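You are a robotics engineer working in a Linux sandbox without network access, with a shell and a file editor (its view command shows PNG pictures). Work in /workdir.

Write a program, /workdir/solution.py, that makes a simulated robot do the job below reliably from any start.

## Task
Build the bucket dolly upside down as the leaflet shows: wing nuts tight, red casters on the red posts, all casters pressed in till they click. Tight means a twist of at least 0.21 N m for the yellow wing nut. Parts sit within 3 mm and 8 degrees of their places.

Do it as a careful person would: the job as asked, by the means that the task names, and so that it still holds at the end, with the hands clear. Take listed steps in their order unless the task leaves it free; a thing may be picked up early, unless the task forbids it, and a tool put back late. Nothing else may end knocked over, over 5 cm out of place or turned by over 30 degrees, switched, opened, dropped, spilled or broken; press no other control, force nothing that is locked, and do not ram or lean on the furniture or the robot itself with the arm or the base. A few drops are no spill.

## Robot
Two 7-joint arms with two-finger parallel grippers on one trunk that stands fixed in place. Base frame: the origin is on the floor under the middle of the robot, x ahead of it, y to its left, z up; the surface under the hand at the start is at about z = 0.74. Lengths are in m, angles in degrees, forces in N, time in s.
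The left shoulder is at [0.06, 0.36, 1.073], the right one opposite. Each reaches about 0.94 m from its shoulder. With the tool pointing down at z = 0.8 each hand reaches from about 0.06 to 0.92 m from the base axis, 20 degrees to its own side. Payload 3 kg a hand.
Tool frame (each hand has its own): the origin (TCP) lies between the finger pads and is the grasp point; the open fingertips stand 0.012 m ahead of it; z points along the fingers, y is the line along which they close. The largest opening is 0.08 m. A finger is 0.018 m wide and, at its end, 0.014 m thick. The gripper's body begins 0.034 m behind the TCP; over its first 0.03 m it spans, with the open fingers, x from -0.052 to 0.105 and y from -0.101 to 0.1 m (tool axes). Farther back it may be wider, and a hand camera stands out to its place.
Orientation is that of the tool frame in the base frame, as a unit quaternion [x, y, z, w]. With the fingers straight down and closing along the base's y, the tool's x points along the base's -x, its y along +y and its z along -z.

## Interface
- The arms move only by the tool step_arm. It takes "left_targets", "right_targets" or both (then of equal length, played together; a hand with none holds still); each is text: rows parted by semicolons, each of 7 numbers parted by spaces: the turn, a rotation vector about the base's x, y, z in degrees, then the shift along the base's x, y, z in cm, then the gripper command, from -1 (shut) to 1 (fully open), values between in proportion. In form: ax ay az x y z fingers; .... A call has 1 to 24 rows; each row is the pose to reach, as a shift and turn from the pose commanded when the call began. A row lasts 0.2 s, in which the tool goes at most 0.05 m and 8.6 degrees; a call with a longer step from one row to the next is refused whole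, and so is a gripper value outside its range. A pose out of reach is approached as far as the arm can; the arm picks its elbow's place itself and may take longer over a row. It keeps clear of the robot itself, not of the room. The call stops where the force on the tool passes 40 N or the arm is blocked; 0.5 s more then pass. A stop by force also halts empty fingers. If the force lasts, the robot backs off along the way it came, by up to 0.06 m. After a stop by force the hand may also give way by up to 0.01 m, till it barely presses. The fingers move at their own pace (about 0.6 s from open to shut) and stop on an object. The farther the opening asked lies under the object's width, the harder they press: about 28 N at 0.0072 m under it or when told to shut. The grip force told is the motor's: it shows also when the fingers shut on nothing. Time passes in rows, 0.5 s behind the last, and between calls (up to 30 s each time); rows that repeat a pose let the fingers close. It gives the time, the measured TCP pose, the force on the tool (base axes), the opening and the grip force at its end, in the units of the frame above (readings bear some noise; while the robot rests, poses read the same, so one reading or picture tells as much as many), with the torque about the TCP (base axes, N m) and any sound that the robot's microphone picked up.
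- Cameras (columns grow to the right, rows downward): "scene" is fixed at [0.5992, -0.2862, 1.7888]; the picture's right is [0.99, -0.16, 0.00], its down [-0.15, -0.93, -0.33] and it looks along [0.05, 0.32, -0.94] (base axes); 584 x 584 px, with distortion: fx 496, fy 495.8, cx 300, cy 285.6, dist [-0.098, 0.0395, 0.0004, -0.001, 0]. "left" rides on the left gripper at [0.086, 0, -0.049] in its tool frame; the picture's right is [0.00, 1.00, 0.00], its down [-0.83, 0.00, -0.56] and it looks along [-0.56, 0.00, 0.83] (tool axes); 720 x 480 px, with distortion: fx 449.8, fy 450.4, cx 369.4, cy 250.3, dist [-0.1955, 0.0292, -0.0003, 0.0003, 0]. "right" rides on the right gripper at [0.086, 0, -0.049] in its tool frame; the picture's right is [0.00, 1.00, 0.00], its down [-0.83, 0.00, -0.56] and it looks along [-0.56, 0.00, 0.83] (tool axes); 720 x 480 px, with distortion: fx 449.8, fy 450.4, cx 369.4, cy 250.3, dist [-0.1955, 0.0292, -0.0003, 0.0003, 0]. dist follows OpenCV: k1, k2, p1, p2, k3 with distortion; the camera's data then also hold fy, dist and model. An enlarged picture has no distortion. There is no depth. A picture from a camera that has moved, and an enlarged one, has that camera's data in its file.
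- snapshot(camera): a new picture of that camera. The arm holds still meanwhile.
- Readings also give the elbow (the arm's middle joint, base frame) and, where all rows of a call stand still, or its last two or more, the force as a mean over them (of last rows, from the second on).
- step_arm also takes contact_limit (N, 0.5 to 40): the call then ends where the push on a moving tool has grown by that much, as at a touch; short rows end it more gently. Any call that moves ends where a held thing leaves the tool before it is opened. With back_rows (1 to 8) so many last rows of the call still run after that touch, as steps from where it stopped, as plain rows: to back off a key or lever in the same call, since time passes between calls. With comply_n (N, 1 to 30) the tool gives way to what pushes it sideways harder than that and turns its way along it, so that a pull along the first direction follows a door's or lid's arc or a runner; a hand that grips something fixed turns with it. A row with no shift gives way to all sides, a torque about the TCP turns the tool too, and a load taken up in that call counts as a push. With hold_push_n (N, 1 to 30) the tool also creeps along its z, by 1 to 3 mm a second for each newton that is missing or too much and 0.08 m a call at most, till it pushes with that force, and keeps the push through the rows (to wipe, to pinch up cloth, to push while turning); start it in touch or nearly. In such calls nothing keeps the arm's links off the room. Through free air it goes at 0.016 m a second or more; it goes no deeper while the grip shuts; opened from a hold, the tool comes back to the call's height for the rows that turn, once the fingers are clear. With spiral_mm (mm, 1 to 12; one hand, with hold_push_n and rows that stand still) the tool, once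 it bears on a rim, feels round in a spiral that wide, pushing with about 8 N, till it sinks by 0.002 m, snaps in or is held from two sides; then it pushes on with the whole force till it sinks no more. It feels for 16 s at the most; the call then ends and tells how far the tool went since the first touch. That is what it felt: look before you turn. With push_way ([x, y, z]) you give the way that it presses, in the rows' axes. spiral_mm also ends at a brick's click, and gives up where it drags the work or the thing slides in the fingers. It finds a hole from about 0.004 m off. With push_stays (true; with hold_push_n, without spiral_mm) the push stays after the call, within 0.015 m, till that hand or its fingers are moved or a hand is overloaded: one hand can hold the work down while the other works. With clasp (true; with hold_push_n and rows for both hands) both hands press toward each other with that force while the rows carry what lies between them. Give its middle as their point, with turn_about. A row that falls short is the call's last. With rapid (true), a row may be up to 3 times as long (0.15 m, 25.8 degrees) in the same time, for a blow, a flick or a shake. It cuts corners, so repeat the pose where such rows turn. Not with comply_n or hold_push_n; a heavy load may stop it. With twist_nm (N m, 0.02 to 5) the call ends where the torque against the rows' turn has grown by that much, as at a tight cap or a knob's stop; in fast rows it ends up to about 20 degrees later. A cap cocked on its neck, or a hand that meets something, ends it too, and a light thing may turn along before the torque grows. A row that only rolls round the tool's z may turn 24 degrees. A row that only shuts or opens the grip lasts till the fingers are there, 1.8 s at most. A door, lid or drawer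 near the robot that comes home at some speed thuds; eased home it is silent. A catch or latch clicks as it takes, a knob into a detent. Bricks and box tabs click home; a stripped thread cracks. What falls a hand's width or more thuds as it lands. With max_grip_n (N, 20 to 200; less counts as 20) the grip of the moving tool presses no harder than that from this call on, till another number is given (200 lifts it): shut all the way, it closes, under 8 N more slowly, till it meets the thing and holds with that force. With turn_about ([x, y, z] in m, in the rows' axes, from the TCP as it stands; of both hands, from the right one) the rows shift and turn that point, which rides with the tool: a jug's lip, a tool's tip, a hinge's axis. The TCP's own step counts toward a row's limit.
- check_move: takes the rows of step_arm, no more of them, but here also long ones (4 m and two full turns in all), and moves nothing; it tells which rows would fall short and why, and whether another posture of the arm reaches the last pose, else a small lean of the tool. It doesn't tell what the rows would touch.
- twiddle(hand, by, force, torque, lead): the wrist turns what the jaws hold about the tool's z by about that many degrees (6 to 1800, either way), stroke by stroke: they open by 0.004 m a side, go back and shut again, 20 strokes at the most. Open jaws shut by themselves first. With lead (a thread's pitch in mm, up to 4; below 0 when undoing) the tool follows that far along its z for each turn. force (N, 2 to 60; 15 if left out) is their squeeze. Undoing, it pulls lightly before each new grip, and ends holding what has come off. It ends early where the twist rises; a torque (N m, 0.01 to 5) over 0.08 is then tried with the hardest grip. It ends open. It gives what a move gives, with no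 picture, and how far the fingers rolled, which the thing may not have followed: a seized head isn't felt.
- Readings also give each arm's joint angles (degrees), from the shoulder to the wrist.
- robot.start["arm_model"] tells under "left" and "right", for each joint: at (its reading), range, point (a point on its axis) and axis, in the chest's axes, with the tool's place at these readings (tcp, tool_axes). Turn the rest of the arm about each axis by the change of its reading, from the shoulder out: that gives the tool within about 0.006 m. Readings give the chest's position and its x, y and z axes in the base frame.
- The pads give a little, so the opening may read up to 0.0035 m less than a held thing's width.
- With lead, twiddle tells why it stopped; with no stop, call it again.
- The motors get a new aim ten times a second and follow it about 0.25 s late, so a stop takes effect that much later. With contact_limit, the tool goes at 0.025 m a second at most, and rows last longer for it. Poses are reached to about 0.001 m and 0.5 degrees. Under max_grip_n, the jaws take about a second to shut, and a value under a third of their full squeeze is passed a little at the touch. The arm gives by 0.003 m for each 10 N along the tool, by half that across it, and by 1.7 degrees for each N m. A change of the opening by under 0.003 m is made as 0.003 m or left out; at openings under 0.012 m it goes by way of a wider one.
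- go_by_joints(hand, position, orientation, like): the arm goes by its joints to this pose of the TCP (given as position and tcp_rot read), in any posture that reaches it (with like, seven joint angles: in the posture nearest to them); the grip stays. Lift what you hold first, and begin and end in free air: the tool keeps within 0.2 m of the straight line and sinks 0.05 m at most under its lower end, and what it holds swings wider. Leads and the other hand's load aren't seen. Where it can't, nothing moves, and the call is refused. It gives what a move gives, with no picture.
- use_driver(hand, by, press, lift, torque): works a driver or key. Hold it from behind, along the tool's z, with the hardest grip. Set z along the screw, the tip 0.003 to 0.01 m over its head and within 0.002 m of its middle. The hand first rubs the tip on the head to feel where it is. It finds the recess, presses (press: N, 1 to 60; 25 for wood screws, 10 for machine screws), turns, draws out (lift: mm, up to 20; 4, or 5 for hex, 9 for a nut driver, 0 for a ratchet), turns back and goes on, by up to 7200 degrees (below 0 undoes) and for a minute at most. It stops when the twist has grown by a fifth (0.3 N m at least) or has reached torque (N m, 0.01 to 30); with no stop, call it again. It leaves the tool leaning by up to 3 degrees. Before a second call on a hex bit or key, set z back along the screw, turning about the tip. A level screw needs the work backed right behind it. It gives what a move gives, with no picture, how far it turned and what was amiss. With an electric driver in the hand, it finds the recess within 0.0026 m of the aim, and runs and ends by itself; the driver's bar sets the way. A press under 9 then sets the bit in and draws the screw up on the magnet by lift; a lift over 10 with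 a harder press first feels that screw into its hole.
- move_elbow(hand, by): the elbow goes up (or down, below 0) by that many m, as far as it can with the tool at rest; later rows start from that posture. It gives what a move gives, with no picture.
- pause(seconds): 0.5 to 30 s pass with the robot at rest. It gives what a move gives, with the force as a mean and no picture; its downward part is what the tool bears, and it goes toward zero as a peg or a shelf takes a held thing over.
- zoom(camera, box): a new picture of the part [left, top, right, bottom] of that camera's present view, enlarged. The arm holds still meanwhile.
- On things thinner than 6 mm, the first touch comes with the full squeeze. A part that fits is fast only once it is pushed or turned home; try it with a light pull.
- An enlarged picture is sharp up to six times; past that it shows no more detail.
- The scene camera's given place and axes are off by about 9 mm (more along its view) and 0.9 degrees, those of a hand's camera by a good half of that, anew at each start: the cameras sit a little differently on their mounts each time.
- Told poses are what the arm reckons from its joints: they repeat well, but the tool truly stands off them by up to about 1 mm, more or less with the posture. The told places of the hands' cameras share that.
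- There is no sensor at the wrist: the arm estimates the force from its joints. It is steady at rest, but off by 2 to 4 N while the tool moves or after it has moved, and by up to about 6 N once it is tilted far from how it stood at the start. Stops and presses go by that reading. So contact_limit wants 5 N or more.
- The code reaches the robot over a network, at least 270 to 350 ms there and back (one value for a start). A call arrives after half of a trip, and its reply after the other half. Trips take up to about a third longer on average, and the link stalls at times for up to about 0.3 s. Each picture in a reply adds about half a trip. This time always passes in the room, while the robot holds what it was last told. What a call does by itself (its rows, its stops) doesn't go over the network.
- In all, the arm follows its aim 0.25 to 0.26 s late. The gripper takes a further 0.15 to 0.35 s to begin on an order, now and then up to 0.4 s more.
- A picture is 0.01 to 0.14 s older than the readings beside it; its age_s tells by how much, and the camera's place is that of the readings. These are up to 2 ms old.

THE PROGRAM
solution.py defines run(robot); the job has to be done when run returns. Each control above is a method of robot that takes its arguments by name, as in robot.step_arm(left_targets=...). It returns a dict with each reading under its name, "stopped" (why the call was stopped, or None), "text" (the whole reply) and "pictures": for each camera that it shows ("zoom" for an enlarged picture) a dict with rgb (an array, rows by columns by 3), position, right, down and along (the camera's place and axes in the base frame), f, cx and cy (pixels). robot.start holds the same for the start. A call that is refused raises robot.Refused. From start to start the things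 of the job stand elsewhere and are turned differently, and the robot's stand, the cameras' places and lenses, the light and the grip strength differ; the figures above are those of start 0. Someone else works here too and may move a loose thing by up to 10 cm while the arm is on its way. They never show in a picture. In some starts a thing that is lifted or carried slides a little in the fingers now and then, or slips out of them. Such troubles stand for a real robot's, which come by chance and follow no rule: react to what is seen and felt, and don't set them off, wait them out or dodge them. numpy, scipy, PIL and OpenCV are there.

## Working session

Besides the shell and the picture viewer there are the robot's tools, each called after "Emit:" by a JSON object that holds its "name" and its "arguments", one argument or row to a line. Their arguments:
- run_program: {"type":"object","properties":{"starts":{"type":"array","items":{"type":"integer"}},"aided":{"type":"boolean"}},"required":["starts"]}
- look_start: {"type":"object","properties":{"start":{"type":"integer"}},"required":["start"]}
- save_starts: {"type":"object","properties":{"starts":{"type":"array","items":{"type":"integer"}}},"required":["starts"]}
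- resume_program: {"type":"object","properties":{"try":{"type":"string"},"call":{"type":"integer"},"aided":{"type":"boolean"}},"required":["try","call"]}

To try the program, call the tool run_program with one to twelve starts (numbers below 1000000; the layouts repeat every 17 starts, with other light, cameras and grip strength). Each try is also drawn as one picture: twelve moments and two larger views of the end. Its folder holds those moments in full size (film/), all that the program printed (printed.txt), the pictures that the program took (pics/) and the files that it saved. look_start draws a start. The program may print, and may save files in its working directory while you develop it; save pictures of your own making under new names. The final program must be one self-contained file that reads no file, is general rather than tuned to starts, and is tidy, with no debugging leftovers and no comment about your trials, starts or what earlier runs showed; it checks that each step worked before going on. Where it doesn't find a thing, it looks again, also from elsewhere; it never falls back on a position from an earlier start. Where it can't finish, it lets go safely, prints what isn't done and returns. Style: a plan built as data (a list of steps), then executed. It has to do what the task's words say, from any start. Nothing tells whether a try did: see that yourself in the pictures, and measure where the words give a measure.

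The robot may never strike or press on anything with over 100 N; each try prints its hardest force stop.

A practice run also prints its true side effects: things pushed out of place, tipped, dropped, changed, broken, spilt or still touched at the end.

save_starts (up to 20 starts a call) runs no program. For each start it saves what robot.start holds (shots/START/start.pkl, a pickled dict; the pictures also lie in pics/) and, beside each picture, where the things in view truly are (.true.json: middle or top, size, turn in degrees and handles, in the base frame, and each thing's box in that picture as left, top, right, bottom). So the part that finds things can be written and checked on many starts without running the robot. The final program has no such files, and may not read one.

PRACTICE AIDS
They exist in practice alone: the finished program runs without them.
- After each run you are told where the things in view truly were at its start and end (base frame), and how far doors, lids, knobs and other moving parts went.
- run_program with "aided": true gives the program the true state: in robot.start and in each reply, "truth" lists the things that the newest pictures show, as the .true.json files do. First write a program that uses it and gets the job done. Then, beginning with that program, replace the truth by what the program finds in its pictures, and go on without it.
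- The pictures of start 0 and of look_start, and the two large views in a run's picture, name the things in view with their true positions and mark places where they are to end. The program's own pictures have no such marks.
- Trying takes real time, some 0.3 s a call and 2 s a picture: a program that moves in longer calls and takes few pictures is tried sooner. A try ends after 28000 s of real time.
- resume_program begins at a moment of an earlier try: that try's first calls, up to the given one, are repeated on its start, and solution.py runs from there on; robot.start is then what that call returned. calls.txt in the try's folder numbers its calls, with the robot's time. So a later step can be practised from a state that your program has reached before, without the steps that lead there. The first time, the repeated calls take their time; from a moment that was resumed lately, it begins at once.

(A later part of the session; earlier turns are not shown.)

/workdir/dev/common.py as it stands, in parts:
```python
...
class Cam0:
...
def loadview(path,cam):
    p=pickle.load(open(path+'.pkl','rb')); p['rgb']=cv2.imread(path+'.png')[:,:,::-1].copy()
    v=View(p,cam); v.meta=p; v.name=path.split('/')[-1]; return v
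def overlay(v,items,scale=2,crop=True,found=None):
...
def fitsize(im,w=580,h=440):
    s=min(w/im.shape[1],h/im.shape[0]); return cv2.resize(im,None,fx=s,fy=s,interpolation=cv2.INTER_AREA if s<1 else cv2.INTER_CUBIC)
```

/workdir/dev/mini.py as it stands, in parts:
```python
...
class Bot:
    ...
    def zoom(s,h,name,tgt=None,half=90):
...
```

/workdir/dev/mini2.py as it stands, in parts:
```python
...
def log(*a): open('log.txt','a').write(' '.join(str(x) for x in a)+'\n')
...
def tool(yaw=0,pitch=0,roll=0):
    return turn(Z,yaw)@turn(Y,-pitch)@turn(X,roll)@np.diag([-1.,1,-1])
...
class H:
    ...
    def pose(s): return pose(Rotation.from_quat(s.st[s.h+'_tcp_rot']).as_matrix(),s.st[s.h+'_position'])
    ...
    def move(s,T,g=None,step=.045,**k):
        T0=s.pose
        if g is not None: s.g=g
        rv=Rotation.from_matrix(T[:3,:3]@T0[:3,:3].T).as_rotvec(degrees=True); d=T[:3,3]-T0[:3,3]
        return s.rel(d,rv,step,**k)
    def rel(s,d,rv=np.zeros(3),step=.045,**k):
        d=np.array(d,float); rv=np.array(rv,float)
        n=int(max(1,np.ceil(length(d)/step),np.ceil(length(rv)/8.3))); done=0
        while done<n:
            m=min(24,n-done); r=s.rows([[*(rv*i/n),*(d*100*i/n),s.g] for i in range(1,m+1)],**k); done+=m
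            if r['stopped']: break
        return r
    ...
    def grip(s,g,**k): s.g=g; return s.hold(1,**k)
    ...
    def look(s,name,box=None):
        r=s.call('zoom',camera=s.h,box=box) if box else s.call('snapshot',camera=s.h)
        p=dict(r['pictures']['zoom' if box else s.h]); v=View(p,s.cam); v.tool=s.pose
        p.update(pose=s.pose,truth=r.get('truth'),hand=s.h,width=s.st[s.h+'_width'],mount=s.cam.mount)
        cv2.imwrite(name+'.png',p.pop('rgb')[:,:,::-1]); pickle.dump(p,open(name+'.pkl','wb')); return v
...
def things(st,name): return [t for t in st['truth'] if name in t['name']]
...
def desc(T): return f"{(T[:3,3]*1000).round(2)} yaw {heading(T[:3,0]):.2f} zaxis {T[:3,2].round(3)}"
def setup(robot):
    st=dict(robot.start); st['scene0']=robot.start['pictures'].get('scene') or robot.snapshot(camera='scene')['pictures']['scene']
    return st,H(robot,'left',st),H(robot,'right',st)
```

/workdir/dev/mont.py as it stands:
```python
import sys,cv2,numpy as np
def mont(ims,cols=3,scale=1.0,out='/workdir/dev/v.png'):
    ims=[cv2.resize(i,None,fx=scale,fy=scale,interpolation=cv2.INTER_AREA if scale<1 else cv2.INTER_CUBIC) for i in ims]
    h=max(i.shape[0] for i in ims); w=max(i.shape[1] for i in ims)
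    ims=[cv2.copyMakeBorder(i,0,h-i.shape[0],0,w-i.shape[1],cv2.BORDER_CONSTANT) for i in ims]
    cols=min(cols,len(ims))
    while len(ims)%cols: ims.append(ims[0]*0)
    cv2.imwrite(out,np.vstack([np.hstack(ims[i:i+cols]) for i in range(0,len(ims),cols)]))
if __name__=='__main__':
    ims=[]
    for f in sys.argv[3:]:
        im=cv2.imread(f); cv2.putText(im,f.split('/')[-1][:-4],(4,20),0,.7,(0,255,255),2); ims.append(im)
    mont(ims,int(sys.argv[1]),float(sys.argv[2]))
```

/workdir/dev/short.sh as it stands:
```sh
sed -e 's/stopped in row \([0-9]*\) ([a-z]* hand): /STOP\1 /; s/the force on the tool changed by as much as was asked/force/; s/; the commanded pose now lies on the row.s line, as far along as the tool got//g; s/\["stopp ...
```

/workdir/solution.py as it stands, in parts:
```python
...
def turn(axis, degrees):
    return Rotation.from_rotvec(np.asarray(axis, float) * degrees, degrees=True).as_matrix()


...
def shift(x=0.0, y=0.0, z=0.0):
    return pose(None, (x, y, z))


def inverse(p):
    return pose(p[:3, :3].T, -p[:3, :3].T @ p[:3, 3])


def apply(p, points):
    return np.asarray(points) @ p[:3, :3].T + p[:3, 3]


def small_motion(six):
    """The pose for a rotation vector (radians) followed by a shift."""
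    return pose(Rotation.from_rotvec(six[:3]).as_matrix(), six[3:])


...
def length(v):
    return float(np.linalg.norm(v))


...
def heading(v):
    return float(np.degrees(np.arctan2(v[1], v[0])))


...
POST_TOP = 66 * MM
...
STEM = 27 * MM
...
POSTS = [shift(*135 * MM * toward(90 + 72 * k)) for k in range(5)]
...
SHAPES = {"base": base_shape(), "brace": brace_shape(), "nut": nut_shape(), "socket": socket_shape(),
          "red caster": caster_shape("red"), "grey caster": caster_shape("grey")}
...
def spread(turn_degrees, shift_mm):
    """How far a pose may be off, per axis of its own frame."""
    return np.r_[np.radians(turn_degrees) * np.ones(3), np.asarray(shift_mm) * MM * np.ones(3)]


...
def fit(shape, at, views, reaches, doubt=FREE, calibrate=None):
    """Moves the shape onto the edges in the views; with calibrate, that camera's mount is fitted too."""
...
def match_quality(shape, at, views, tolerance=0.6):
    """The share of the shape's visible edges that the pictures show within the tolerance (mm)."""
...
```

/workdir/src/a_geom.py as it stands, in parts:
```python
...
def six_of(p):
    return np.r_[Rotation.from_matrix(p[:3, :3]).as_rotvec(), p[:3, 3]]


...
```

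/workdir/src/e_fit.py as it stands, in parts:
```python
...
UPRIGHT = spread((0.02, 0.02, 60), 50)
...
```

```bash
cd /workdir; grep -E '^#(13|44|45|50|51) ' runs/011_start1/log.txt | cut -c1-600; grep -i -E 'click|sound' -r runs/011_start1/*.txt | head; cd runs/011_start1; python3 ../../dev/mont.py 3 0.75 s1.png s2.png rb0.png c0.png c1.png c2.png
```

```text
#13 l step_{'contact_limit': 6} t=207.2 real=4 p=[0.5598, -0.1157, 0.8415] F=[0.1, -0.4, 0.3] Tz=-0.09 w=0.025 g=39.3 stopped in row 3 (left hand): the force on the tool changed by as much as was asked; the commanded pose now lies on the row's line, as far along as the tool got ["stopped in row 3 (left hand): the force on the tool changed by as much as was asked; the commanded pose now lies on the row's line, as far along as the tool got"]
#44 r step_{'contact_limit': 6} t=258.3 real=8 p=[0.5596, -0.1278, 0.8504] F=[1.9, 3.0, 1.7] Tz=0.04 w=0.0304 g=38.7 stopped in row 10 (right hand): the force on the tool changed by as much as was asked; the commanded pose now lies on the row's line, as far along as the tool got ["stopped in row 10 (right hand): the force on the tool changed by as much as was asked; the commanded pose now lies on the row's line, as far along as the tool got"]
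#45 r step_{} t=259.8 real=3 p=[0.5597, -0.1277, 0.8504] F=[0.5, 2.3, 6.1] Tz=0.08 w=0.0304 g=38.4  
#50 r step_{} t=267.1 real=6 p=[0.5612, -0.127, 0.8499] F=[-1.4, 0.7, 24.0] Tz=0.02 w=0.0304 g=38.9  
#51 r step_{} t=268.6 real=5 p=[0.5615, -0.1268, 0.8486] F=[-3.0, -0.6, 26.5] Tz=0.08 w=0.0304 g=39.1  
```

View /workdir/dev/v.png

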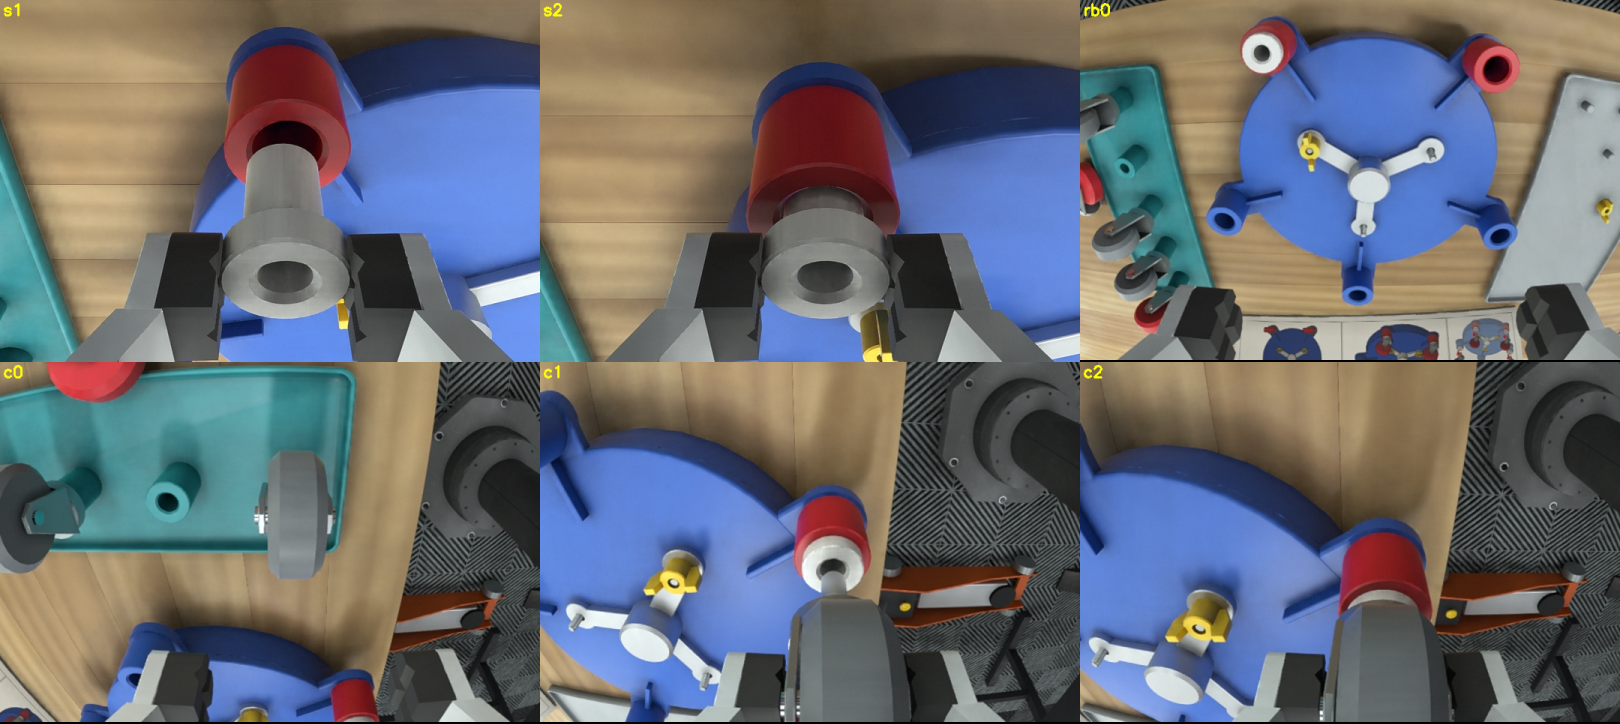

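```bash
cd /workdir; ls start0 start0/pics runs/011_start1 runs/011_start1/pics | head -70 | tr '\n' ' '; cat runs/011_start1/printed.txt | head -5 | cut -c1-300; python3 - <<'E'
import json,glob
for f in glob.glob('shots/0/**/*.true.json',recursive=True)[:1]:
    d=json.load(open(f)); print(type(d)); 
    for t in (d if isinstance(d,list) else d.get('things',d))[:3]: print(t)
E
```

```text
runs/011_start1: c0.pkl c0.png c1.pkl c1.png c2.pkl c2.png calls.txt film film.png log.txt pics printed.txt rb0.pkl rb0.png rb1.pkl rb1.png rb2.pkl rb2.png rb3.pkl rb3.png s0.pkl s0.png s1.pkl s1.png s2.pkl s2.png solution.py  runs/011_start1/pics: 108_scene.json 108_scene.png 113_zoom.json 113_zoom.png 120_zoom.json 120_zoom.png 123_zoom.json 123_zoom.png 125_zoom.json 125_zoom.png 128_zoom.json 128_zoom.png 130_zoom.json 130_zoom.png 132_zoom.json 132_zoom.png 134_zoom.json 134_zoom.png 136_zoom.json 136_zoom.png 138_zoom.json 138_zoom.png 140_zoom.json 140_zoom.png 141_zoom.json 141_zoom.png 145_zoom.json 145_zoom.png 148_right.json 148_right.png 151_right.json 151_right.png 153_right.json 153_right.png 155_right.json 155_right.png 158_right.json 158_right.png 165_right.json 165_right.png <class 'dict'>
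{'name': 'dolly base', 'centre': [0.737, -0.006, 0.773], 'size': [0.295, 0.281, 0.066], 'yaw': 3.0, 'tilt': 0, 'foot_top_z': [0.74, 0.806], 'box': [298, 251, 415, 390]}
{'name': 'three-armed brace', 'centre': [0.81, 0.27, 0.755], 'size': [0.124, 0.111, 0.023], 'yaw': -90.0, 'tilt': 0, 'foot_top_z': [0.744, 0.767], 'box': [329, 183, 380, 230]}
{'name': 'white caster socket', 'centre': [0.847, 0.375, 0.756], 'size': [0.026, 0.026, 0.032], 'yaw': -90.0, 'tilt': 0, 'foot_top_z': [0.74, 0.772], 'box': [358, 154, 368, 168]}
```

View /workdir/runs/011_start1/film.png

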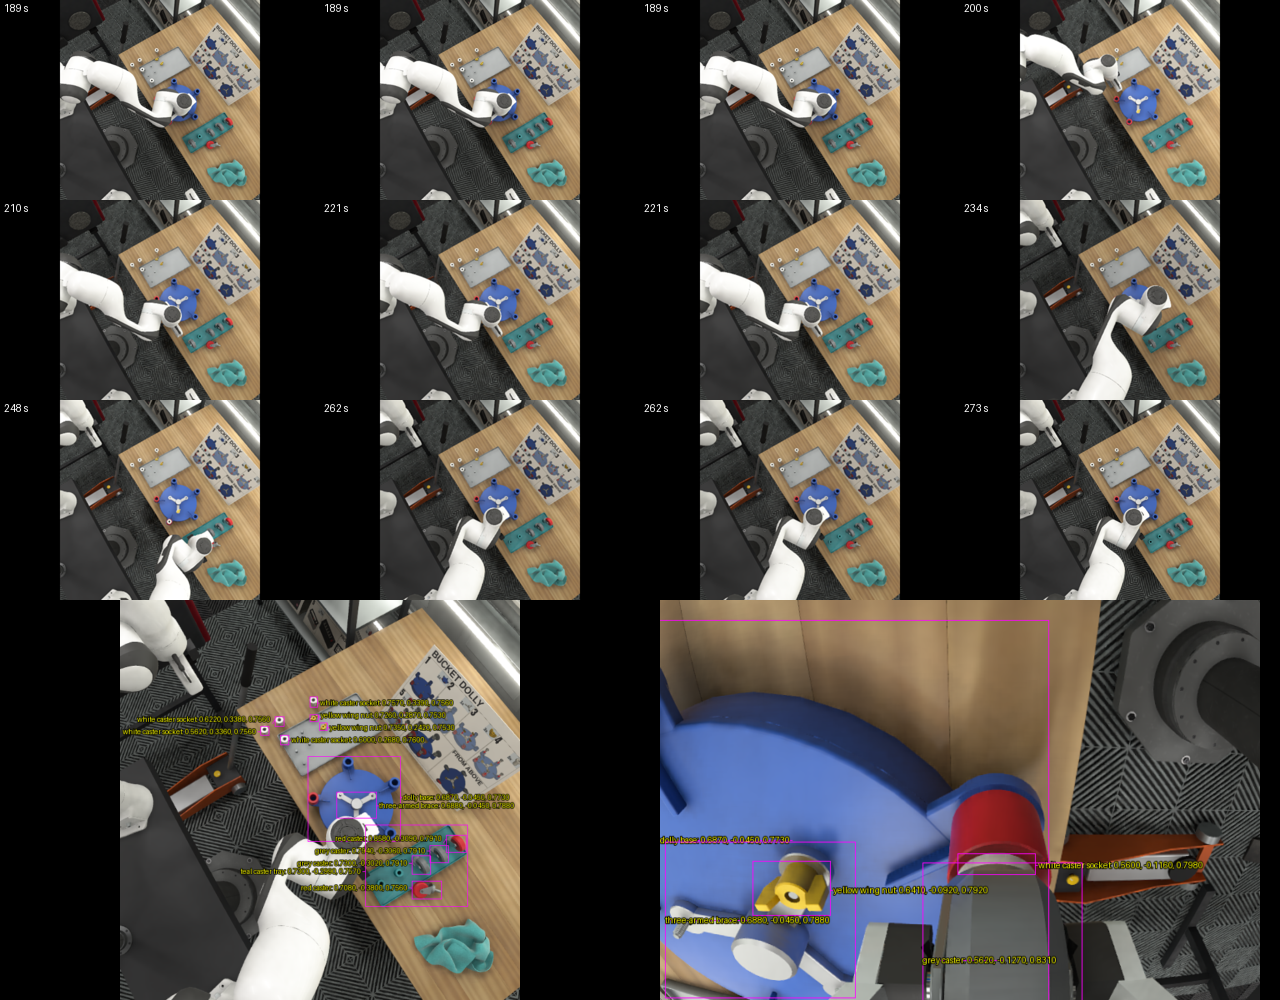

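```bash
cd /workdir; tail -32 runs/011_start1/calls.txt | tr '\n' ';'
cat > dev/e9.py <<'E'
def run(robot):
    st,L,R=setup(robot); S=SHAPES
    base=set(st)
    def see(name,near):
        r=R.rep; log('   keys',[k for k in r if k not in base], [l for l in r['text'].split('\n') if ':' not in l or l.split(':')[0] not in base][:4])
        st.update(robot.zoom(camera='right',box=[0,0,720,480]))
        n=sorted(things(st,name),key=lambda t:length(np.array(t['centre'])[:2]-near[:2]))[0]; b=things(st,'dolly')[0]
        s=[t['foot_top_z'] for t in things(st,'socket')]
        log('     ',n['centre'],n['tilt'],n['foot_top_z'],'base',b['centre'],b['foot_top_z'],b['tilt'],s)
    p=np.array([.56,-.117])
    R.g=-1
    R.rel([0,0,-.016],step=.004); see('grey caster',p)
    for k in range(9):
        R.rel([0,0,-.0015]); see('grey caster',p)
    for k in range(8):
        R.rel([0,0,.002]); see('grey caster',p)
E
cat src/[a-e]_*.py dev/mini2.py dev/e9.py > solution.py
```

```text
127 240.6 s snapshot;128 244.6 s step_arm;129 245.8 s step_arm;130 246.1 s snapshot;131 248.3 s step_arm;132 249.7 s step_arm;133 251.2 s step_arm;134 252.9 s step_arm;135 253.9 s step_arm;136 254.2 s snapshot;137 255.5 s step_arm;138 258.3 s step_arm;139 258.6 s zoom;140 259.8 s step_arm;141 260.1 s zoom;142 261.3 s step_arm;143 261.6 s zoom;144 262.7 s step_arm;145 263.0 s zoom;146 264.2 s step_arm;147 264.5 s zoom;148 265.7 s step_arm;149 266.0 s zoom;150 267.1 s step_arm;151 267.4 s zoom;152 268.6 s step_arm;153 268.9 s zoom;154 270.1 s step_arm;155 270.4 s zoom;156 271.5 s step_arm;157 271.8 s zoom;158 272.3 s snapshot;
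```

```bash
cd /workdir; sed -i 's/for k in range(9):/for k in range(11):/; s/R.rel(\[0,0,-.0015\])/R.rel([0,0,-.0015 if k<7 else -.003])/; s/R.rel(\[0,0,.002\])/R.rel([0,0,.003])/' dev/e9.py; cat src/[a-e]_*.py dev/mini2.py dev/e9.py > solution.py
```

```text
(no output)
```

Emit:
{"name": "resume_program", "arguments": {
  "try": "runs/011_start1",
  "call": 137,
  "aided": true
}}

```text
start 1: the program ran to its end; ended at 283 s after 41 calls; force stops 0; side effects: dolly caster0 is still touched; picture: runs/012_start1/film.png
truly, at the start (base frame, m): dolly base middle [0.686, -0.046, 0.773], turned -91.0 degrees; three-armed brace middle [0.824, 0.211, 0.755], turned -92.0 degrees; white caster socket middle [0.757, 0.339, 0.756], turned 113.0 degrees; white caster socket middle [0.6, 0.268, 0.76], turned -158.0 degrees; white caster socket middle [0.613, 0.168, 0.76], turned -92.0 degrees; white caster socket middle [0.562, 0.336, 0.756], turned -92.0 degrees; white caster socket middle [0.622, 0.338, 0.756], turned 16.0 degrees; yellow wing nut middle [0.726, 0.287, 0.753], turned 0.0 degrees; yellow wing nut middle [0.735, 0.242, 0.753], turned -167.0 degrees; yellow wing nut middle [0.718, 0.164, 0.753], turned -2.0 degrees; grey caster middle [0.603, -0.295, 0.791], turned -93.0 degrees; red caster middle [0.708, -0.38, 0.756], turned -144.0 degrees; grey caster middle [0.731, -0.302, 0.791], turned -93.0 degrees; grey caster middle [0.795, -0.306, 0.791], turned -93.0 degrees; red caster middle [0.859, -0.31, 0.791], turned -93.0 degrees; grey socket tray middle [0.744, 0.214, 0.748], turned -92.0 degrees
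truly, at the end (base frame, m): dolly base middle [0.687, -0.045, 0.773], turned -94.0 degrees; three-armed brace middle [0.688, -0.045, 0.787], turned -94.0 degrees; white caster socket middle [0.757, 0.339, 0.756], turned 113.0 degrees; white caster socket middle [0.6, 0.268, 0.76], turned -159.0 degrees; white caster socket middle [0.559, -0.116, 0.798], turned -110.0 degrees; white caster socket middle [0.562, 0.336, 0.756], turned -92.0 degrees; white caster socket middle [0.622, 0.338, 0.756], turned 16.0 degrees; yellow wing nut middle [0.726, 0.287, 0.753], turned 0.0 degrees; yellow wing nut middle [0.735, 0.242, 0.753], turned -167.0 degrees; yellow wing nut middle [0.641, -0.092, 0.792], turned 6.0 degrees; grey caster middle [0.56, -0.128, 0.843], turned -90.0 degrees; red caster middle [0.708, -0.38, 0.756], turned -143.0 degrees; grey caster middle [0.73, -0.302, 0.791], turned -93.0 degrees; grey caster middle [0.794, -0.306, 0.791], turned -93.0 degrees; red caster middle [0.858, -0.309, 0.791], turned -93.0 degrees; teal caster tray middle [0.73, -0.299, 0.757], turned -93.0 degrees
```

```bash
cd /workdir; cat $(ls -d runs/* | tail -1)/log.txt | sh dev/short.sh | grep -v 'keys \[\] \[\]' | cut -c1-200 | head -120
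```

```text
#1 r  t=255.1 p=[0.5593, -0.1276, 0.8598] F=[0.9, 1.5, 0.6] Tz=0.04 w=0.0304 g=38.9  
      [0.56, -0.128, 0.841] 1 [0.796, 0.885] base [0.687, -0.045, 0.773] [0.74, 0.806] 0 [[0.74, 0.772], [0.744, 0.776], [0.782, 0.814], [0.74, 0.772], [0.74, 0.772]]
#2 r  t=256.6 p=[0.5593, -0.1274, 0.8579] F=[1.4, 1.1, -0.1] Tz=0.08 w=0.0304 g=39.2  
      [0.56, -0.128, 0.839] 1 [0.794, 0.884] base [0.687, -0.045, 0.773] [0.74, 0.806] 0 [[0.74, 0.772], [0.744, 0.776], [0.782, 0.814], [0.74, 0.772], [0.74, 0.772]]
#3 r  t=258.0 p=[0.5593, -0.1274, 0.8567] F=[1.3, 1.9, 0.4] Tz=0.1 w=0.0304 g=38.9  
      [0.56, -0.128, 0.838] 1 [0.793, 0.882] base [0.687, -0.045, 0.773] [0.74, 0.806] 0 [[0.74, 0.772], [0.744, 0.776], [0.782, 0.814], [0.74, 0.772], [0.74, 0.772]]
#4 r  t=259.5 p=[0.5593, -0.1274, 0.8553] F=[1.2, 1.9, -0.1] Tz=0.07 w=0.0304 g=39.3  
      [0.56, -0.128, 0.836] 1 [0.791, 0.881] base [0.687, -0.045, 0.773] [0.74, 0.806] 0 [[0.74, 0.772], [0.744, 0.776], [0.782, 0.814], [0.74, 0.772], [0.74, 0.772]]
#5 r  t=261.0 p=[0.5593, -0.1275, 0.8535] F=[0.1, 1.7, -0.5] Tz=0.08 w=0.0304 g=38.5  
      [0.56, -0.128, 0.835] 1 [0.79, 0.879] base [0.687, -0.045, 0.773] [0.74, 0.806] 0 [[0.74, 0.772], [0.744, 0.776], [0.782, 0.814], [0.74, 0.772], [0.74, 0.772]]
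#6 r  t=262.4 p=[0.5595, -0.1275, 0.8522] F=[1.0, 1.5, -1.1] Tz=0.11 w=0.0304 g=39.1  
      [0.56, -0.128, 0.833] 1 [0.789, 0.878] base [0.687, -0.045, 0.773] [0.74, 0.806] 0 [[0.74, 0.772], [0.744, 0.776], [0.782, 0.814], [0.74, 0.772], [0.74, 0.772]]
#7 r  t=263.9 p=[0.5593, -0.1277, 0.8506] F=[1.7, 1.4, -0.9] Tz=0.04 w=0.0304 g=39.3  
      [0.56, -0.128, 0.831] 1 [0.787, 0.876] base [0.687, -0.045, 0.773] [0.74, 0.806] 0 [[0.74, 0.772], [0.744, 0.776], [0.782, 0.814], [0.74, 0.772], [0.74, 0.772]]
#8 r  t=265.3 p=[0.5594, -0.1277, 0.8505] F=[1.1, 0.8, 2.0] Tz=0.04 w=0.0304 g=38.9  
      [0.56, -0.128, 0.831] 1 [0.787, 0.876] base [0.687, -0.045, 0.773] [0.74, 0.806] 0 [[0.74, 0.772], [0.744, 0.776], [0.782, 0.814], [0.74, 0.772], [0.74, 0.772]]
#9 r  t=266.8 p=[0.5595, -0.1277, 0.8504] F=[-0.5, 0.1, 8.9] Tz=0.07 w=0.0304 g=39.2  
      [0.56, -0.128, 0.831] 1 [0.786, 0.876] base [0.687, -0.045, 0.773] [0.74, 0.806] 0 [[0.74, 0.772], [0.744, 0.776], [0.782, 0.814], [0.74, 0.772], [0.74, 0.772]]
#10 r  t=268.3 p=[0.5602, -0.1277, 0.8499] F=[-2.1, -1.1, 15.7] Tz=0.01 w=0.0304 g=39.1  
      [0.56, -0.128, 0.831] 1 [0.787, 0.876] base [0.687, -0.045, 0.773] [0.74, 0.806] 0 [[0.74, 0.772], [0.744, 0.776], [0.782, 0.814], [0.74, 0.772], [0.74, 0.772]]
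#11 r  t=269.7 p=[0.5606, -0.1276, 0.8497] F=[-1.4, -0.9, 19.8] Tz=0.06 w=0.0304 g=39.2  
      [0.561, -0.127, 0.831] 1 [0.786, 0.876] base [0.687, -0.045, 0.773] [0.74, 0.806] 0 [[0.74, 0.772], [0.744, 0.776], [0.782, 0.814], [0.74, 0.772], [0.74, 0.772]]
#12 r  t=271.2 p=[0.5608, -0.1272, 0.8493] F=[-3.2, -1.6, 26.0] Tz=0.04 w=0.0304 g=39.2  
      [0.561, -0.127, 0.831] 1 [0.786, 0.876] base [0.687, -0.045, 0.773] [0.74, 0.806] 0 [[0.74, 0.772], [0.744, 0.776], [0.782, 0.814], [0.74, 0.772], [0.74, 0.772]]
#13 r  t=272.6 p=[0.561, -0.127, 0.8494] F=[-1.2, -0.5, 19.7] Tz=0.07 w=0.0304 g=39.2  
      [0.561, -0.127, 0.831] 1 [0.786, 0.876] base [0.687, -0.045, 0.773] [0.74, 0.806] 0 [[0.74, 0.772], [0.744, 0.776], [0.782, 0.814], [0.74, 0.772], [0.74, 0.772]]
#14 r  t=274.1 p=[0.5609, -0.1269, 0.8494] F=[1.4, 0.9, 12.8] Tz=0.04 w=0.0304 g=39.2  
      [0.561, -0.127, 0.831] 1 [0.786, 0.876] base [0.687, -0.045, 0.773] [0.74, 0.806] 0 [[0.74, 0.772], [0.744, 0.776], [0.782, 0.814], [0.74, 0.772], [0.74, 0.772]]
#15 r  t=275.6 p=[0.5608, -0.1269, 0.8495] F=[3.4, 1.9, 6.4] Tz=0.03 w=0.0304 g=38.8  
      [0.561, -0.127, 0.831] 1 [0.786, 0.876] base [0.687, -0.045, 0.773] [0.74, 0.806] 0 [[0.74, 0.772], [0.744, 0.776], [0.782, 0.814], [0.74, 0.772], [0.74, 0.772]]
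#16 r  t=277.0 p=[0.5589, -0.1273, 0.8493] F=[1.7, 1.6, 0.2] Tz=-0.03 w=0.0304 g=39.5  
      [0.559, -0.127, 0.831] 2 [0.786, 0.876] base [0.687, -0.045, 0.773] [0.74, 0.806] 0 [[0.74, 0.772], [0.744, 0.776], [0.782, 0.814], [0.74, 0.772], [0.74, 0.772]]
#17 r  t=278.5 p=[0.5591, -0.1273, 0.8522] F=[0.9, 0.4, -1.2] Tz=-0.05 w=0.0304 g=39.4  
      [0.559, -0.127, 0.834] 2 [0.789, 0.879] base [0.687, -0.045, 0.773] [0.74, 0.806] 0 [[0.74, 0.772], [0.744, 0.776], [0.782, 0.814], [0.74, 0.772], [0.74, 0.772]]
#18 r  t=279.9 p=[0.5593, -0.1273, 0.8553] F=[1.9, 1.5, -1.3] Tz=-0.04 w=0.0304 g=39.8  
      [0.559, -0.127, 0.837] 2 [0.792, 0.882] base [0.687, -0.045, 0.773] [0.74, 0.806] 0 [[0.74, 0.772], [0.744, 0.776], [0.782, 0.814], [0.74, 0.772], [0.74, 0.772]]
#19 r  t=281.4 p=[0.5593, -0.1274, 0.8577] F=[2.2, 1.4, -1.7] Tz=-0.04 w=0.0304 g=38.7  
      [0.559, -0.127, 0.84] 2 [0.795, 0.885] base [0.687, -0.045, 0.773] [0.74, 0.806] 0 [[0.74, 0.772], [0.744, 0.776], [0.782, 0.814], [0.74, 0.772], [0.74, 0.772]]
#20 r  t=282.8 p=[0.5598, -0.128, 0.8612] F=[1.9, 3.2, -2.2] Tz=0.01 w=0.0304 g=39.5  
      [0.56, -0.128, 0.843] 2 [0.798, 0.888] base [0.687, -0.045, 0.773] [0.74, 0.806] 0 [[0.74, 0.772], [0.744, 0.776], [0.782, 0.814], [0.74, 0.772], [0.74, 0.772]]
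```

```bash
cd /workdir; cat > dev/e10.py <<'E'
def run(robot):
    st,L,R=setup(robot); S=SHAPES
    base=set(st)|{'n'}
    R.cam.mount=small_motion(np.array([0.00038, -0.01547, -0.00702, -0.00171, 0.0037, 0.00792]))
    B=pose(turn(Z,-93.67),[.67357,-.04507,.73843])
    def see(name,near):
        r=R.rep; log('   keys',{k:r[k] for k in r if k not in base}, [l for l in r['text'].split('\n') if ':' not in l or l.split(':')[0] not in base][:4])
        st.update(robot.zoom(camera='right',box=[0,0,720,480]))
        n=sorted(things(st,name),key=lambda t:length(np.array(t['centre'])[:2]-near[:2]))[0]; b=things(st,'dolly')[0]
        s=[t['foot_top_z'] for t in things(st,'socket') if t['centre'][2]>.78]
        log('     ',n['centre'],n['tilt'],n['foot_top_z'],'base',b['centre'],b['foot_top_z'],b['tilt'],s)
    P=pose(turn(Z,-93),[.859,-.31,.774])@shift(-.011)
    Rc=tool(-93+180); R.move(pose(Rc,P[:3,3]+[-.02,0,.18]),g=w(50)); R.move(pose(Rc,P[:3,3]+[-.002,0,.11]))
    v=R.look('c0'); C=S['red caster']; P=fit(C,P,[v],[3,2,1,.7],spread((1,1,5),(5,5,.5))); log('caster',desc(P),match_quality(C,P,[v]))
    R.move(pose(tool(heading(P[:3,0])+180),apply(P,[.008,0,.036]))); R.grip(-1); G=inverse(R.pose)@P; R.rel([0,0,.05]); R.rel([-.02,0,.07])
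    post=B@POSTS[3]; goal=pose(turn(Z,-90),post[:3,3]+[0,0,POST_TOP+.007+STEM+.006]); T=goal@inverse(G); R.move(shift(0,0,.03)@T); R.move(T)
    v=R.look('c1'); P=fit(C,R.pose@G,[v],[3,2,1,.7],spread(3,2)); B2=fit(S['base'],B,[v],[3,2,1.5,1],spread((.01,.01,1),(3,3,.2)))
    e=(B2@POSTS[3])[:3,3]+[0,0,POST_TOP+.007+.002]-apply(P,[0,0,-STEM])
    log('held',desc(P),match_quality(C,P,[v]),'G',desc(inverse(R.pose)@P),'base',desc(B2),'err',e*1000); R.rel(e)
    p=post[:3,3]
    R.rel([0,0,-.016],step=.004); see('red caster',p)
    for k in range(11):
        R.rel([0,0,-.0015 if k<7 else -.003]); see('red caster',p)
    for k in range(6):
        R.rel([0,0,.003]); see('red caster',p)
w=lambda mm: mm/40-1
E
cat src/[a-e]_*.py dev/mini2.py dev/e10.py > solution.py
```

```text
(no output)
```

Emit:
{"name": "resume_program", "arguments": {
  "try": "runs/011_start1",
  "call": 127,
  "aided": true
}}

```text
start 1: the program ran to its end; ended at 283 s after 48 calls; force stops 0; side effects: dolly caster3 is still touched; picture: runs/013_start1/film.png
truly, at the start (base frame, m): dolly base middle [0.686, -0.046, 0.773], turned -91.0 degrees; three-armed brace middle [0.824, 0.211, 0.755], turned -92.0 degrees; white caster socket middle [0.757, 0.339, 0.756], turned 113.0 degrees; white caster socket middle [0.6, 0.268, 0.76], turned -158.0 degrees; white caster socket middle [0.613, 0.168, 0.76], turned -92.0 degrees; white caster socket middle [0.562, 0.336, 0.756], turned -92.0 degrees; white caster socket middle [0.622, 0.338, 0.756], turned 16.0 degrees; yellow wing nut middle [0.726, 0.287, 0.753], turned 0.0 degrees; yellow wing nut middle [0.735, 0.242, 0.753], turned -167.0 degrees; yellow wing nut middle [0.718, 0.164, 0.753], turned -2.0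 degrees; grey caster middle [0.603, -0.295, 0.791], turned -93.0 degrees; red caster middle [0.708, -0.38, 0.756], turned -144.0 degrees; grey caster middle [0.731, -0.302, 0.791], turned -93.0 degrees; grey caster middle [0.795, -0.306, 0.791], turned -93.0 degrees; red caster middle [0.859, -0.31, 0.791], turned -93.0 degrees; grey socket tray middle [0.744, 0.214, 0.748], turned -92.0 degrees
truly, at the end (base frame, m): dolly base middle [0.686, -0.047, 0.775], turned -94.0 degrees; three-armed brace middle [0.687, -0.046, 0.79], turned -93.0 degrees; white caster socket middle [0.757, 0.339, 0.756], turned 113.0 degrees; white caster socket middle [0.6, 0.268, 0.76], turned -159.0 degrees; white caster socket middle [0.56, -0.118, 0.803], turned -94.0 degrees; white caster socket middle [0.562, 0.336, 0.756], turned -92.0 degrees; white caster socket middle [0.622, 0.338, 0.756], turned 16.0 degrees; yellow wing nut middle [0.726, 0.287, 0.753], turned 0.0 degrees; yellow wing nut middle [0.735, 0.242, 0.753], turned -167.0 degrees; yellow wing nut middle [0.641, -0.094, 0.795], turned 7.0 degrees; grey caster middle [0.603, -0.295, 0.791], turned -93.0 degrees; red caster middle [0.708, -0.38, 0.756], turned -143.0 degrees; grey caster middle [0.731, -0.302, 0.791], turned -93.0 degrees; grey caster middle [0.795, -0.306, 0.791], turned -93.0 degrees; red caster middle [0.56, -0.128, 0.836], turned -90.0 degrees; teal caster tray middle [0.731, -0.299, 0.757], turned -93.0 degrees
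```

```bash
cd /workdir; cat $(ls -d runs/* | tail -1)/log.txt | sh dev/short.sh | grep -v 'keys {} \[\]' | cut -c1-240 | head -120
```

```text
#1 r  t=243.4 p=[0.8399, -0.2998, 0.9538] F=[3.3, 2.4, 0.5] Tz=-0.06 w=0.05 g=0.2  
#2 r  t=244.7 p=[0.8576, -0.2984, 0.8844] F=[0.7, -0.1, -3.1] Tz=0.14 w=0.05 g=0.0  
caster [ 859.04 -300.44  774.2 ] yaw -92.59 zaxis [-0.     0.002  1.   ] 0.3556272860421876
#4 r  t=246.5 p=[0.8591, -0.3085, 0.8108] F=[1.8, -0.5, 1.6] Tz=-0.04 w=0.05 g=0.1  
#5 r  t=248.4 p=[0.8591, -0.3083, 0.8101] F=[1.9, 0.3, 0.7] Tz=-0.03 w=0.0304 g=38.3  
#6 r  t=249.6 p=[0.8594, -0.3082, 0.8599] F=[0.0, 1.6, -2.1] Tz=-0.02 w=0.0304 g=38.7  
#7 r  t=250.8 p=[0.8385, -0.3086, 0.9289] F=[0.8, 0.8, -0.8] Tz=-0.05 w=0.0304 g=39.3  
#8 r  t=253.2 p=[0.5597, -0.1248, 0.9116] F=[0.4, 2.7, -2.1] Tz=0.16 w=0.0304 g=39.0  
#9 r  t=254.4 p=[0.5604, -0.1251, 0.8803] F=[3.5, 0.0, -0.2] Tz=-0.04 w=0.0304 g=38.9  
held [ 559.27 -117.82  844.96] yaw -88.75 zaxis [-0.004 -0.029  1.   ] 0.2970951122883041 G [-7.09  1.22 35.38] yaw -1.17 zaxis [ 0.023  0.002 -1.   ] base [673.05 -46.04 738.43] yaw -93.65 zaxis [0. 0. 1.] err [-0.3964 -1.2439 -4.5376]
#11 r  t=256.1 p=[0.5598, -0.126, 0.8762] F=[0.8, 1.3, -1.1] Tz=-0.18 w=0.0304 g=39.0  
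#12 r  t=257.7 p=[0.56, -0.1269, 0.8598] F=[0.7, 1.8, 1.2] Tz=-0.01 w=0.0304 g=38.3  
   keys {"right joints allow a turn about the tool's z of": [220.0, -180.0]} ["right joints allow a turn about the tool's z of: [220.0, -180.0]"]
      [0.56, -0.128, 0.837] 1 [0.793, 0.882] base [0.687, -0.046, 0.773] [0.74, 0.806] 0 [[0.782, 0.814]]
#13 r  t=259.1 p=[0.5602, -0.1266, 0.8585] F=[2.0, 0.9, 0.7] Tz=0.06 w=0.0304 g=38.6  
   keys {"right joints allow a turn about the tool's z of": [220.0, -180.0]} ["right joints allow a turn about the tool's z of: [220.0, -180.0]"]
      [0.561, -0.128, 0.836] 1 [0.791, 0.881] base [0.687, -0.046, 0.773] [0.74, 0.806] 0 [[0.782, 0.814]]
#14 r  t=260.6 p=[0.5602, -0.1265, 0.8572] F=[2.2, 1.2, 0.7] Tz=0.11 w=0.0304 g=38.6  
   keys {"right joints allow a turn about the tool's z of": [220.0, -180.0]} ["right joints allow a turn about the tool's z of: [220.0, -180.0]"]
      [0.56, -0.128, 0.835] 1 [0.79, 0.879] base [0.687, -0.046, 0.773] [0.74, 0.806] 0 [[0.782, 0.814]]
#15 r  t=262.1 p=[0.5601, -0.1265, 0.8557] F=[1.7, 1.7, 0.3] Tz=0.03 w=0.0304 g=38.7  
   keys {"right joints allow a turn about the tool's z of": [220.0, -180.0]} ["right joints allow a turn about the tool's z of: [220.0, -180.0]"]
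      [0.56, -0.128, 0.833] 1 [0.788, 0.878] base [0.687, -0.046, 0.773] [0.74, 0.806] 0 [[0.782, 0.814]]
#16 r  t=263.5 p=[0.5603, -0.1264, 0.8555] F=[1.4, 1.2, 3.2] Tz=0.05 w=0.0304 g=38.4  
   keys {"right joints allow a turn about the tool's z of": [220.0, -180.0]} ["right joints allow a turn about the tool's z of: [220.0, -180.0]"]
      [0.561, -0.128, 0.833] 1 [0.788, 0.877] base [0.687, -0.046, 0.773] [0.74, 0.806] 0 [[0.782, 0.814]]
#17 r  t=265.0 p=[0.5603, -0.1267, 0.8552] F=[1.7, 1.3, 5.5] Tz=0.04 w=0.0304 g=38.3  
   keys {"right joints allow a turn about the tool's z of": [220.0, -180.0]} ["right joints allow a turn about the tool's z of: [220.0, -180.0]"]
      [0.561, -0.128, 0.833] 0 [0.788, 0.877] base [0.687, -0.046, 0.773] [0.74, 0.806] 0 [[0.782, 0.814]]
#18 r  t=266.5 p=[0.5604, -0.1267, 0.8551] F=[0.3, 0.5, 9.9] Tz=0.06 w=0.0304 g=38.9  
   keys {"right joints allow a turn about the tool's z of": [220.0, -180.0]} ["right joints allow a turn about the tool's z of: [220.0, -180.0]"]
      [0.561, -0.128, 0.832] 0 [0.788, 0.877] base [0.687, -0.046, 0.773] [0.74, 0.806] 0 [[0.782, 0.814]]
#19 r  t=267.9 p=[0.5604, -0.1267, 0.8551] F=[-0.6, 0.0, 12.2] Tz=0.07 w=0.0304 g=38.7  
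   keys {"right joints allow a turn about the tool's z of": [220.0, -180.0]} ["right joints allow a turn about the tool's z of: [220.0, -180.0]"]
      [0.561, -0.128, 0.832] 0 [0.788, 0.877] base [0.687, -0.046, 0.773] [0.74, 0.806] 0 [[0.782, 0.814]]
#20 r  t=269.4 p=[0.5607, -0.1267, 0.8548] F=[-2.6, -1.0, 18.6] Tz=0.04 w=0.0304 g=39.1  
   keys {"right joints allow a turn about the tool's z of": [220.0, -180.0]} ["right joints allow a turn about the tool's z of: [220.0, -180.0]"]
      [0.561, -0.128, 0.832] 0 [0.788, 0.877] base [0.687, -0.046, 0.773] [0.74, 0.806] 0 [[0.782, 0.814]]
#21 r  t=270.8 p=[0.5603, -0.1264, 0.8528] F=[-3.5, -2.7, 23.1] Tz=-0.01 w=0.0304 g=38.8  ['heard: snap']
   keys {"right joints allow a turn about the tool's z of": [220.0, -180.0], 'heard': 'snap'} ["right joints allow a turn about the tool's z of: [220.0, -180.0]", 'heard: snap']
      [0.561, -0.128, 0.831] 0 [0.787, 0.876] base [0.688, -0.045, 0.773] [0.74, 0.806] 0 [[0.782, 0.814]]
#22 r  t=272.3 p=[0.5605, -0.1261, 0.8515] F=[-5.2, -1.1, 26.0] Tz=0.0 w=0.0304 g=39.3  
   keys {"right joints allow a turn about the tool's z of": [220.0, -180.0]} ["right joints allow a turn about the tool's z of: [220.0, -180.0]"]
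      [0.561, -0.128, 0.831] 0 [0.787, 0.876] base [0.688, -0.045, 0.773] [0.74, 0.806] 0 [[0.782, 0.814]]
#23 r  t=273.8 p=[0.5604, -0.1259, 0.8493] F=[-3.7, -0.5, 26.2] Tz=-0.01 w=0.0306 g=38.9  
   keys {"right joints allow a turn about the tool's z of": [220.0, -180.0]} ["right joints allow a turn about the tool's z of: [220.0, -180.0]"]
      [0.561, -0.128, 0.831] 0 [0.787, 0.876] base [0.688, -0.045, 0.773] [0.74, 0.806] 0 [[0.782, 0.814]]
#24 r  t=275.2 p=[0.5604, -0.1259, 0.8493] F=[-1.3, 0.5, 20.1] Tz=-0.06 w=0.0304 g=38.7  
   keys {"right joints allow a turn about the tool's z of": [220.0, -180.0]} ["right joints allow a turn about the tool's z of: [220.0, -180.0]"]
      [0.561, -0.128, 0.831] 0 [0.787, 0.876] base [0.688, -0.045, 0.773] [0.74, 0.806] 0 [[0.782, 0.814]]
#25 r  t=276.7 p=[0.5603, -0.1259, 0.8493] F=[1.6, 2.1, 11.7] Tz=-0.02 w=0.0304 g=38.9  
   keys {"right joints allow a turn about the tool's z of": [220.0, -180.0]} ["right joints allow a turn about the tool's z of: [220.0, -180.0]"]
      [0.561, -0.128, 0.831] 0 [0.787, 0.876] base [0.688, -0.045, 0.773] [0.74, 0.806] 0 [[0.782, 0.814]]
#26 r  t=278.2 p=[0.5603, -0.1259, 0.8493] F=[4.4, 3.2, 4.7] Tz=-0.08 w=0.0304 g=38.6  
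   keys {"right joints allow a turn about the tool's z of": [220.0, -180.0]} ["right joints allow a turn about the tool's z of: [220.0, -180.0]"]
      [0.561, -0.128, 0.831] 0 [0.787, 0.876] base [0.688, -0.045, 0.773] [0.74, 0.806] 0 [[0.782, 0.814]]
#27 r  t=279.6 p=[0.5599, -0.1264, 0.8493] F=[2.0, 1.8, -2.1] Tz=0.02 w=0.0304 g=39.0  
   keys {"right joints allow a turn about the tool's z of": [220.0, -180.0]} ["right joints allow a turn about the tool's z of: [220.0, -180.0]"]
      [0.56, -0.128, 0.831] 0 [0.787, 0.876] base [0.687, -0.046, 0.773] [0.74, 0.806] 0 [[0.782, 0.814]]
#28 r  t=281.1 p=[0.5601, -0.1266, 0.8507] F=[2.9, 1.2, -6.5] Tz=-0.08 w=0.0304 g=38.8  
   keys {"right joints allow a turn about the tool's z of": [220.0, -180.0]} ["right joints allow a turn about the tool's z of: [220.0, -180.0]"]
      [0.56, -0.128, 0.833] 0 [0.789, 0.878] base [0.687, -0.046, 0.774] [0.739, 0.808] 0 [[0.784, 0.816]]
#29 r  t=282.6 p=[0.56, -0.1265, 0.8539] F=[2.4, 1.9, -6.0] Tz=-0.01 w=0.0304 g=38.9  
   keys {"right joints allow a turn about the tool's z of": [220.0, -180.0]} ["right joints allow a turn about the tool's z of: [220.0, -180.0]"]
      [0.56, -0.128, 0.836] 1 [0.792, 0.881] base [0.686, -0.047, 0.775] [0.738, 0.812] 1 [[0.786, 0.819]]
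```

```bash
cd /workdir
cat > dev/t4.py <<'E'
from common import *
np.set_printoptions(precision=4,suppress=True,linewidth=200)
cam=Cam0(); d='/workdir/runs/011_start1/'
vs=[loadview(d+f'rb{i}',cam) for i in range(4)]
B=pose(turn(Z,-93.5),[.6738,-.0446,.7395])
for it in range(3):
    B=fit(SHAPES['base'],B,vs,[12,12,10,8,6,4,2,1.5] if it==0 else [4,3,2,1.5],UPRIGHT,cam); print(B[:3,3],heading(B[:3,0]),six_of(cam.mount),[round(match_quality(SHAPES['base'],B,[v]),2) for v in vs])
ims=[fitsize(overlay(v,[(SHAPES['base'],B)]),700,560) for v in vs[:2]]
for dd,n,P,k in [(d,'c1',pose(turn(Z,-89.4),[.55832,-.11731,.846]),'grey caster'),('/workdir/runs/013_start1/','c0',pose(turn(Z,-92.6),[.859,-.3004,.7742]),'red caster')]:
    v=loadview(dd+n,cam); P=fit(SHAPES[k],P,[v],[3,2,1,.7],spread(3,3)); print(P[:3,3],match_quality(SHAPES[k],P,[v])); ims.append(fitsize(overlay(v,[(SHAPES[k],P)],3),700,560))
for i,im in enumerate(ims): cv2.imwrite(f'/tmp/o{i}.png',im)
E
cd dev; OMP_NUM_THREADS=1 python3 t4.py; python3 mont.py 2 1 /tmp/o[0-3].png
python3 - <<'E'
import pickle,numpy as np
for s in range(17):
    p=pickle.load(open(f'/workdir/shots/{s}/start.pkl','rb')); c=p['pictures']['scene']
    print(s,np.round(c['position'],2),np.round(c['along'],2),round(c['f']),c['rgb'].shape[:2],np.round(p['left_position'],2),np.round(p['right_position'],2),np.round(p['chest position'],3))
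E
```

```text
[ 0.6736 -0.0451  0.7384] -93.67192788873837 [ 0.0004 -0.0155 -0.007  -0.0017  0.0037  0.0079] [np.float64(0.44), np.float64(0.48), np.float64(0.5), np.float64(0.43)]
[ 0.6738 -0.0448  0.7399] -94.2254084854729 [ 0.     -0.0068  0.0005 -0.0058  0.0052  0.0092] [np.float64(0.75), np.float64(0.79), np.float64(0.74), np.float64(0.75)]
[ 0.6738 -0.0448  0.7399] -94.22474866408191 [ 0.0002 -0.0061  0.0005 -0.006   0.0052  0.0093] [np.float64(0.74), np.float64(0.78), np.float64(0.75), np.float64(0.75)]
[ 0.5587 -0.1159  0.8463] 0.8841515100562122
[ 0.8591 -0.2992  0.7748] 0.9087770141952511
0 [ 0.6  -0.29  1.79] [ 0.05  0.32 -0.94] 496 (584, 584) [0.62 0.32 1.03] [ 0.58 -0.15  1.01] [0.    0.    1.073]
1 [ 0.48 -0.18  1.81] [ 0.13  0.2  -0.97] 493 (584, 584) [0.54 0.3  1.02] [ 0.53 -0.16  1.11] [-0.    -0.     1.073]
2 [ 0.42 -0.48  2.06] [ 0.2   0.29 -0.94] 642 (584, 584) [0.63 0.18 1.04] [ 0.6  -0.29  1.04] [-0.    -0.     1.073]
3 [ 0.5  -0.4   1.77] [ 0.17  0.28 -0.94] 515 (584, 584) [0.63 0.15 1.07] [ 0.56 -0.35  1.1 ] [ 0.    -0.     1.073]
4 [ 0.5  -0.19  1.84] [ 0.14  0.15 -0.98] 470 (584, 584) [0.57 0.27 1.1 ] [ 0.57 -0.23  1.06] [ 0.    -0.     1.073]
5 [ 0.62 -0.42  1.73] [ 0.13  0.35 -0.93] 480 (584, 584) [0.54 0.26 1.07] [ 0.56 -0.17  1.11] [-0.    -0.     1.073]
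6 [ 0.38 -0.41  2.12] [ 0.17  0.31 -0.93] 642 (584, 584) [0.58 0.26 1.  ] [ 0.54 -0.22  1.03] [ 0.    -0.     1.073]
7 [0.52 0.18 1.77] [ 0.3  -0.16 -0.94] 549 (584, 584) [0.53 0.21 1.11] [ 0.63 -0.22  1.11] [-0.     0.     1.073]
8 [0.54 0.59 1.62] [ 0.2  -0.49 -0.85] 607 (584, 584) [0.55 0.36 1.05] [ 0.62 -0.17  1.02] [-0.    -0.     1.073]
9 [ 0.53 -0.37  1.77] [ 0.14  0.3  -0.94] 504 (584, 584) [0.59 0.25 1.04] [ 0.5  -0.19  1.04] [-0.     0.     1.073]
10 [0.75 0.65 1.5 ] [-0.15 -0.71 -0.69] 450 (584, 584) [0.65 0.22 1.09] [ 0.51 -0.28  1.01] [-0.     0.     1.073]
11 [ 0.28 -0.3   2.16] [ 0.27  0.23 -0.94] 630 (584, 584) [0.53 0.26 1.1 ] [ 0.62 -0.22  1.01] [-0.    -0.     1.073]
12 [ 0.49 -0.29  1.8 ] [ 0.21  0.24 -0.95] 500 (584, 584) [0.5  0.15 1.01] [ 0.62 -0.29  1.01] [ 0.    -0.     1.073]
13 [0.55 0.08 1.8 ] [ 0.15 -0.02 -0.99] 599 (584, 584) [0.52 0.25 1.08] [ 0.65 -0.21  1.1 ] [0.    0.    1.073]
14 [ 0.53 -0.27  1.95] [ 0.16  0.22 -0.96] 609 (584, 584) [0.48 0.21 1.08] [ 0.36 -0.65  1.03] [ 0.    -0.     1.073]
15 [ 0.27 -0.14  2.15] [ 0.34  0.12 -0.93] 711 (584, 584) [0.52 0.31 1.02] [ 0.66 -0.11  1.11] [-0.     0.     1.073]
16 [ 0.54 -0.18  1.81] [ 0.08  0.2  -0.98] 470 (584, 584) [0.55 0.23 1.09] [ 0.47 -0.23  1.11] [ 0.    -0.     1.073]
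```

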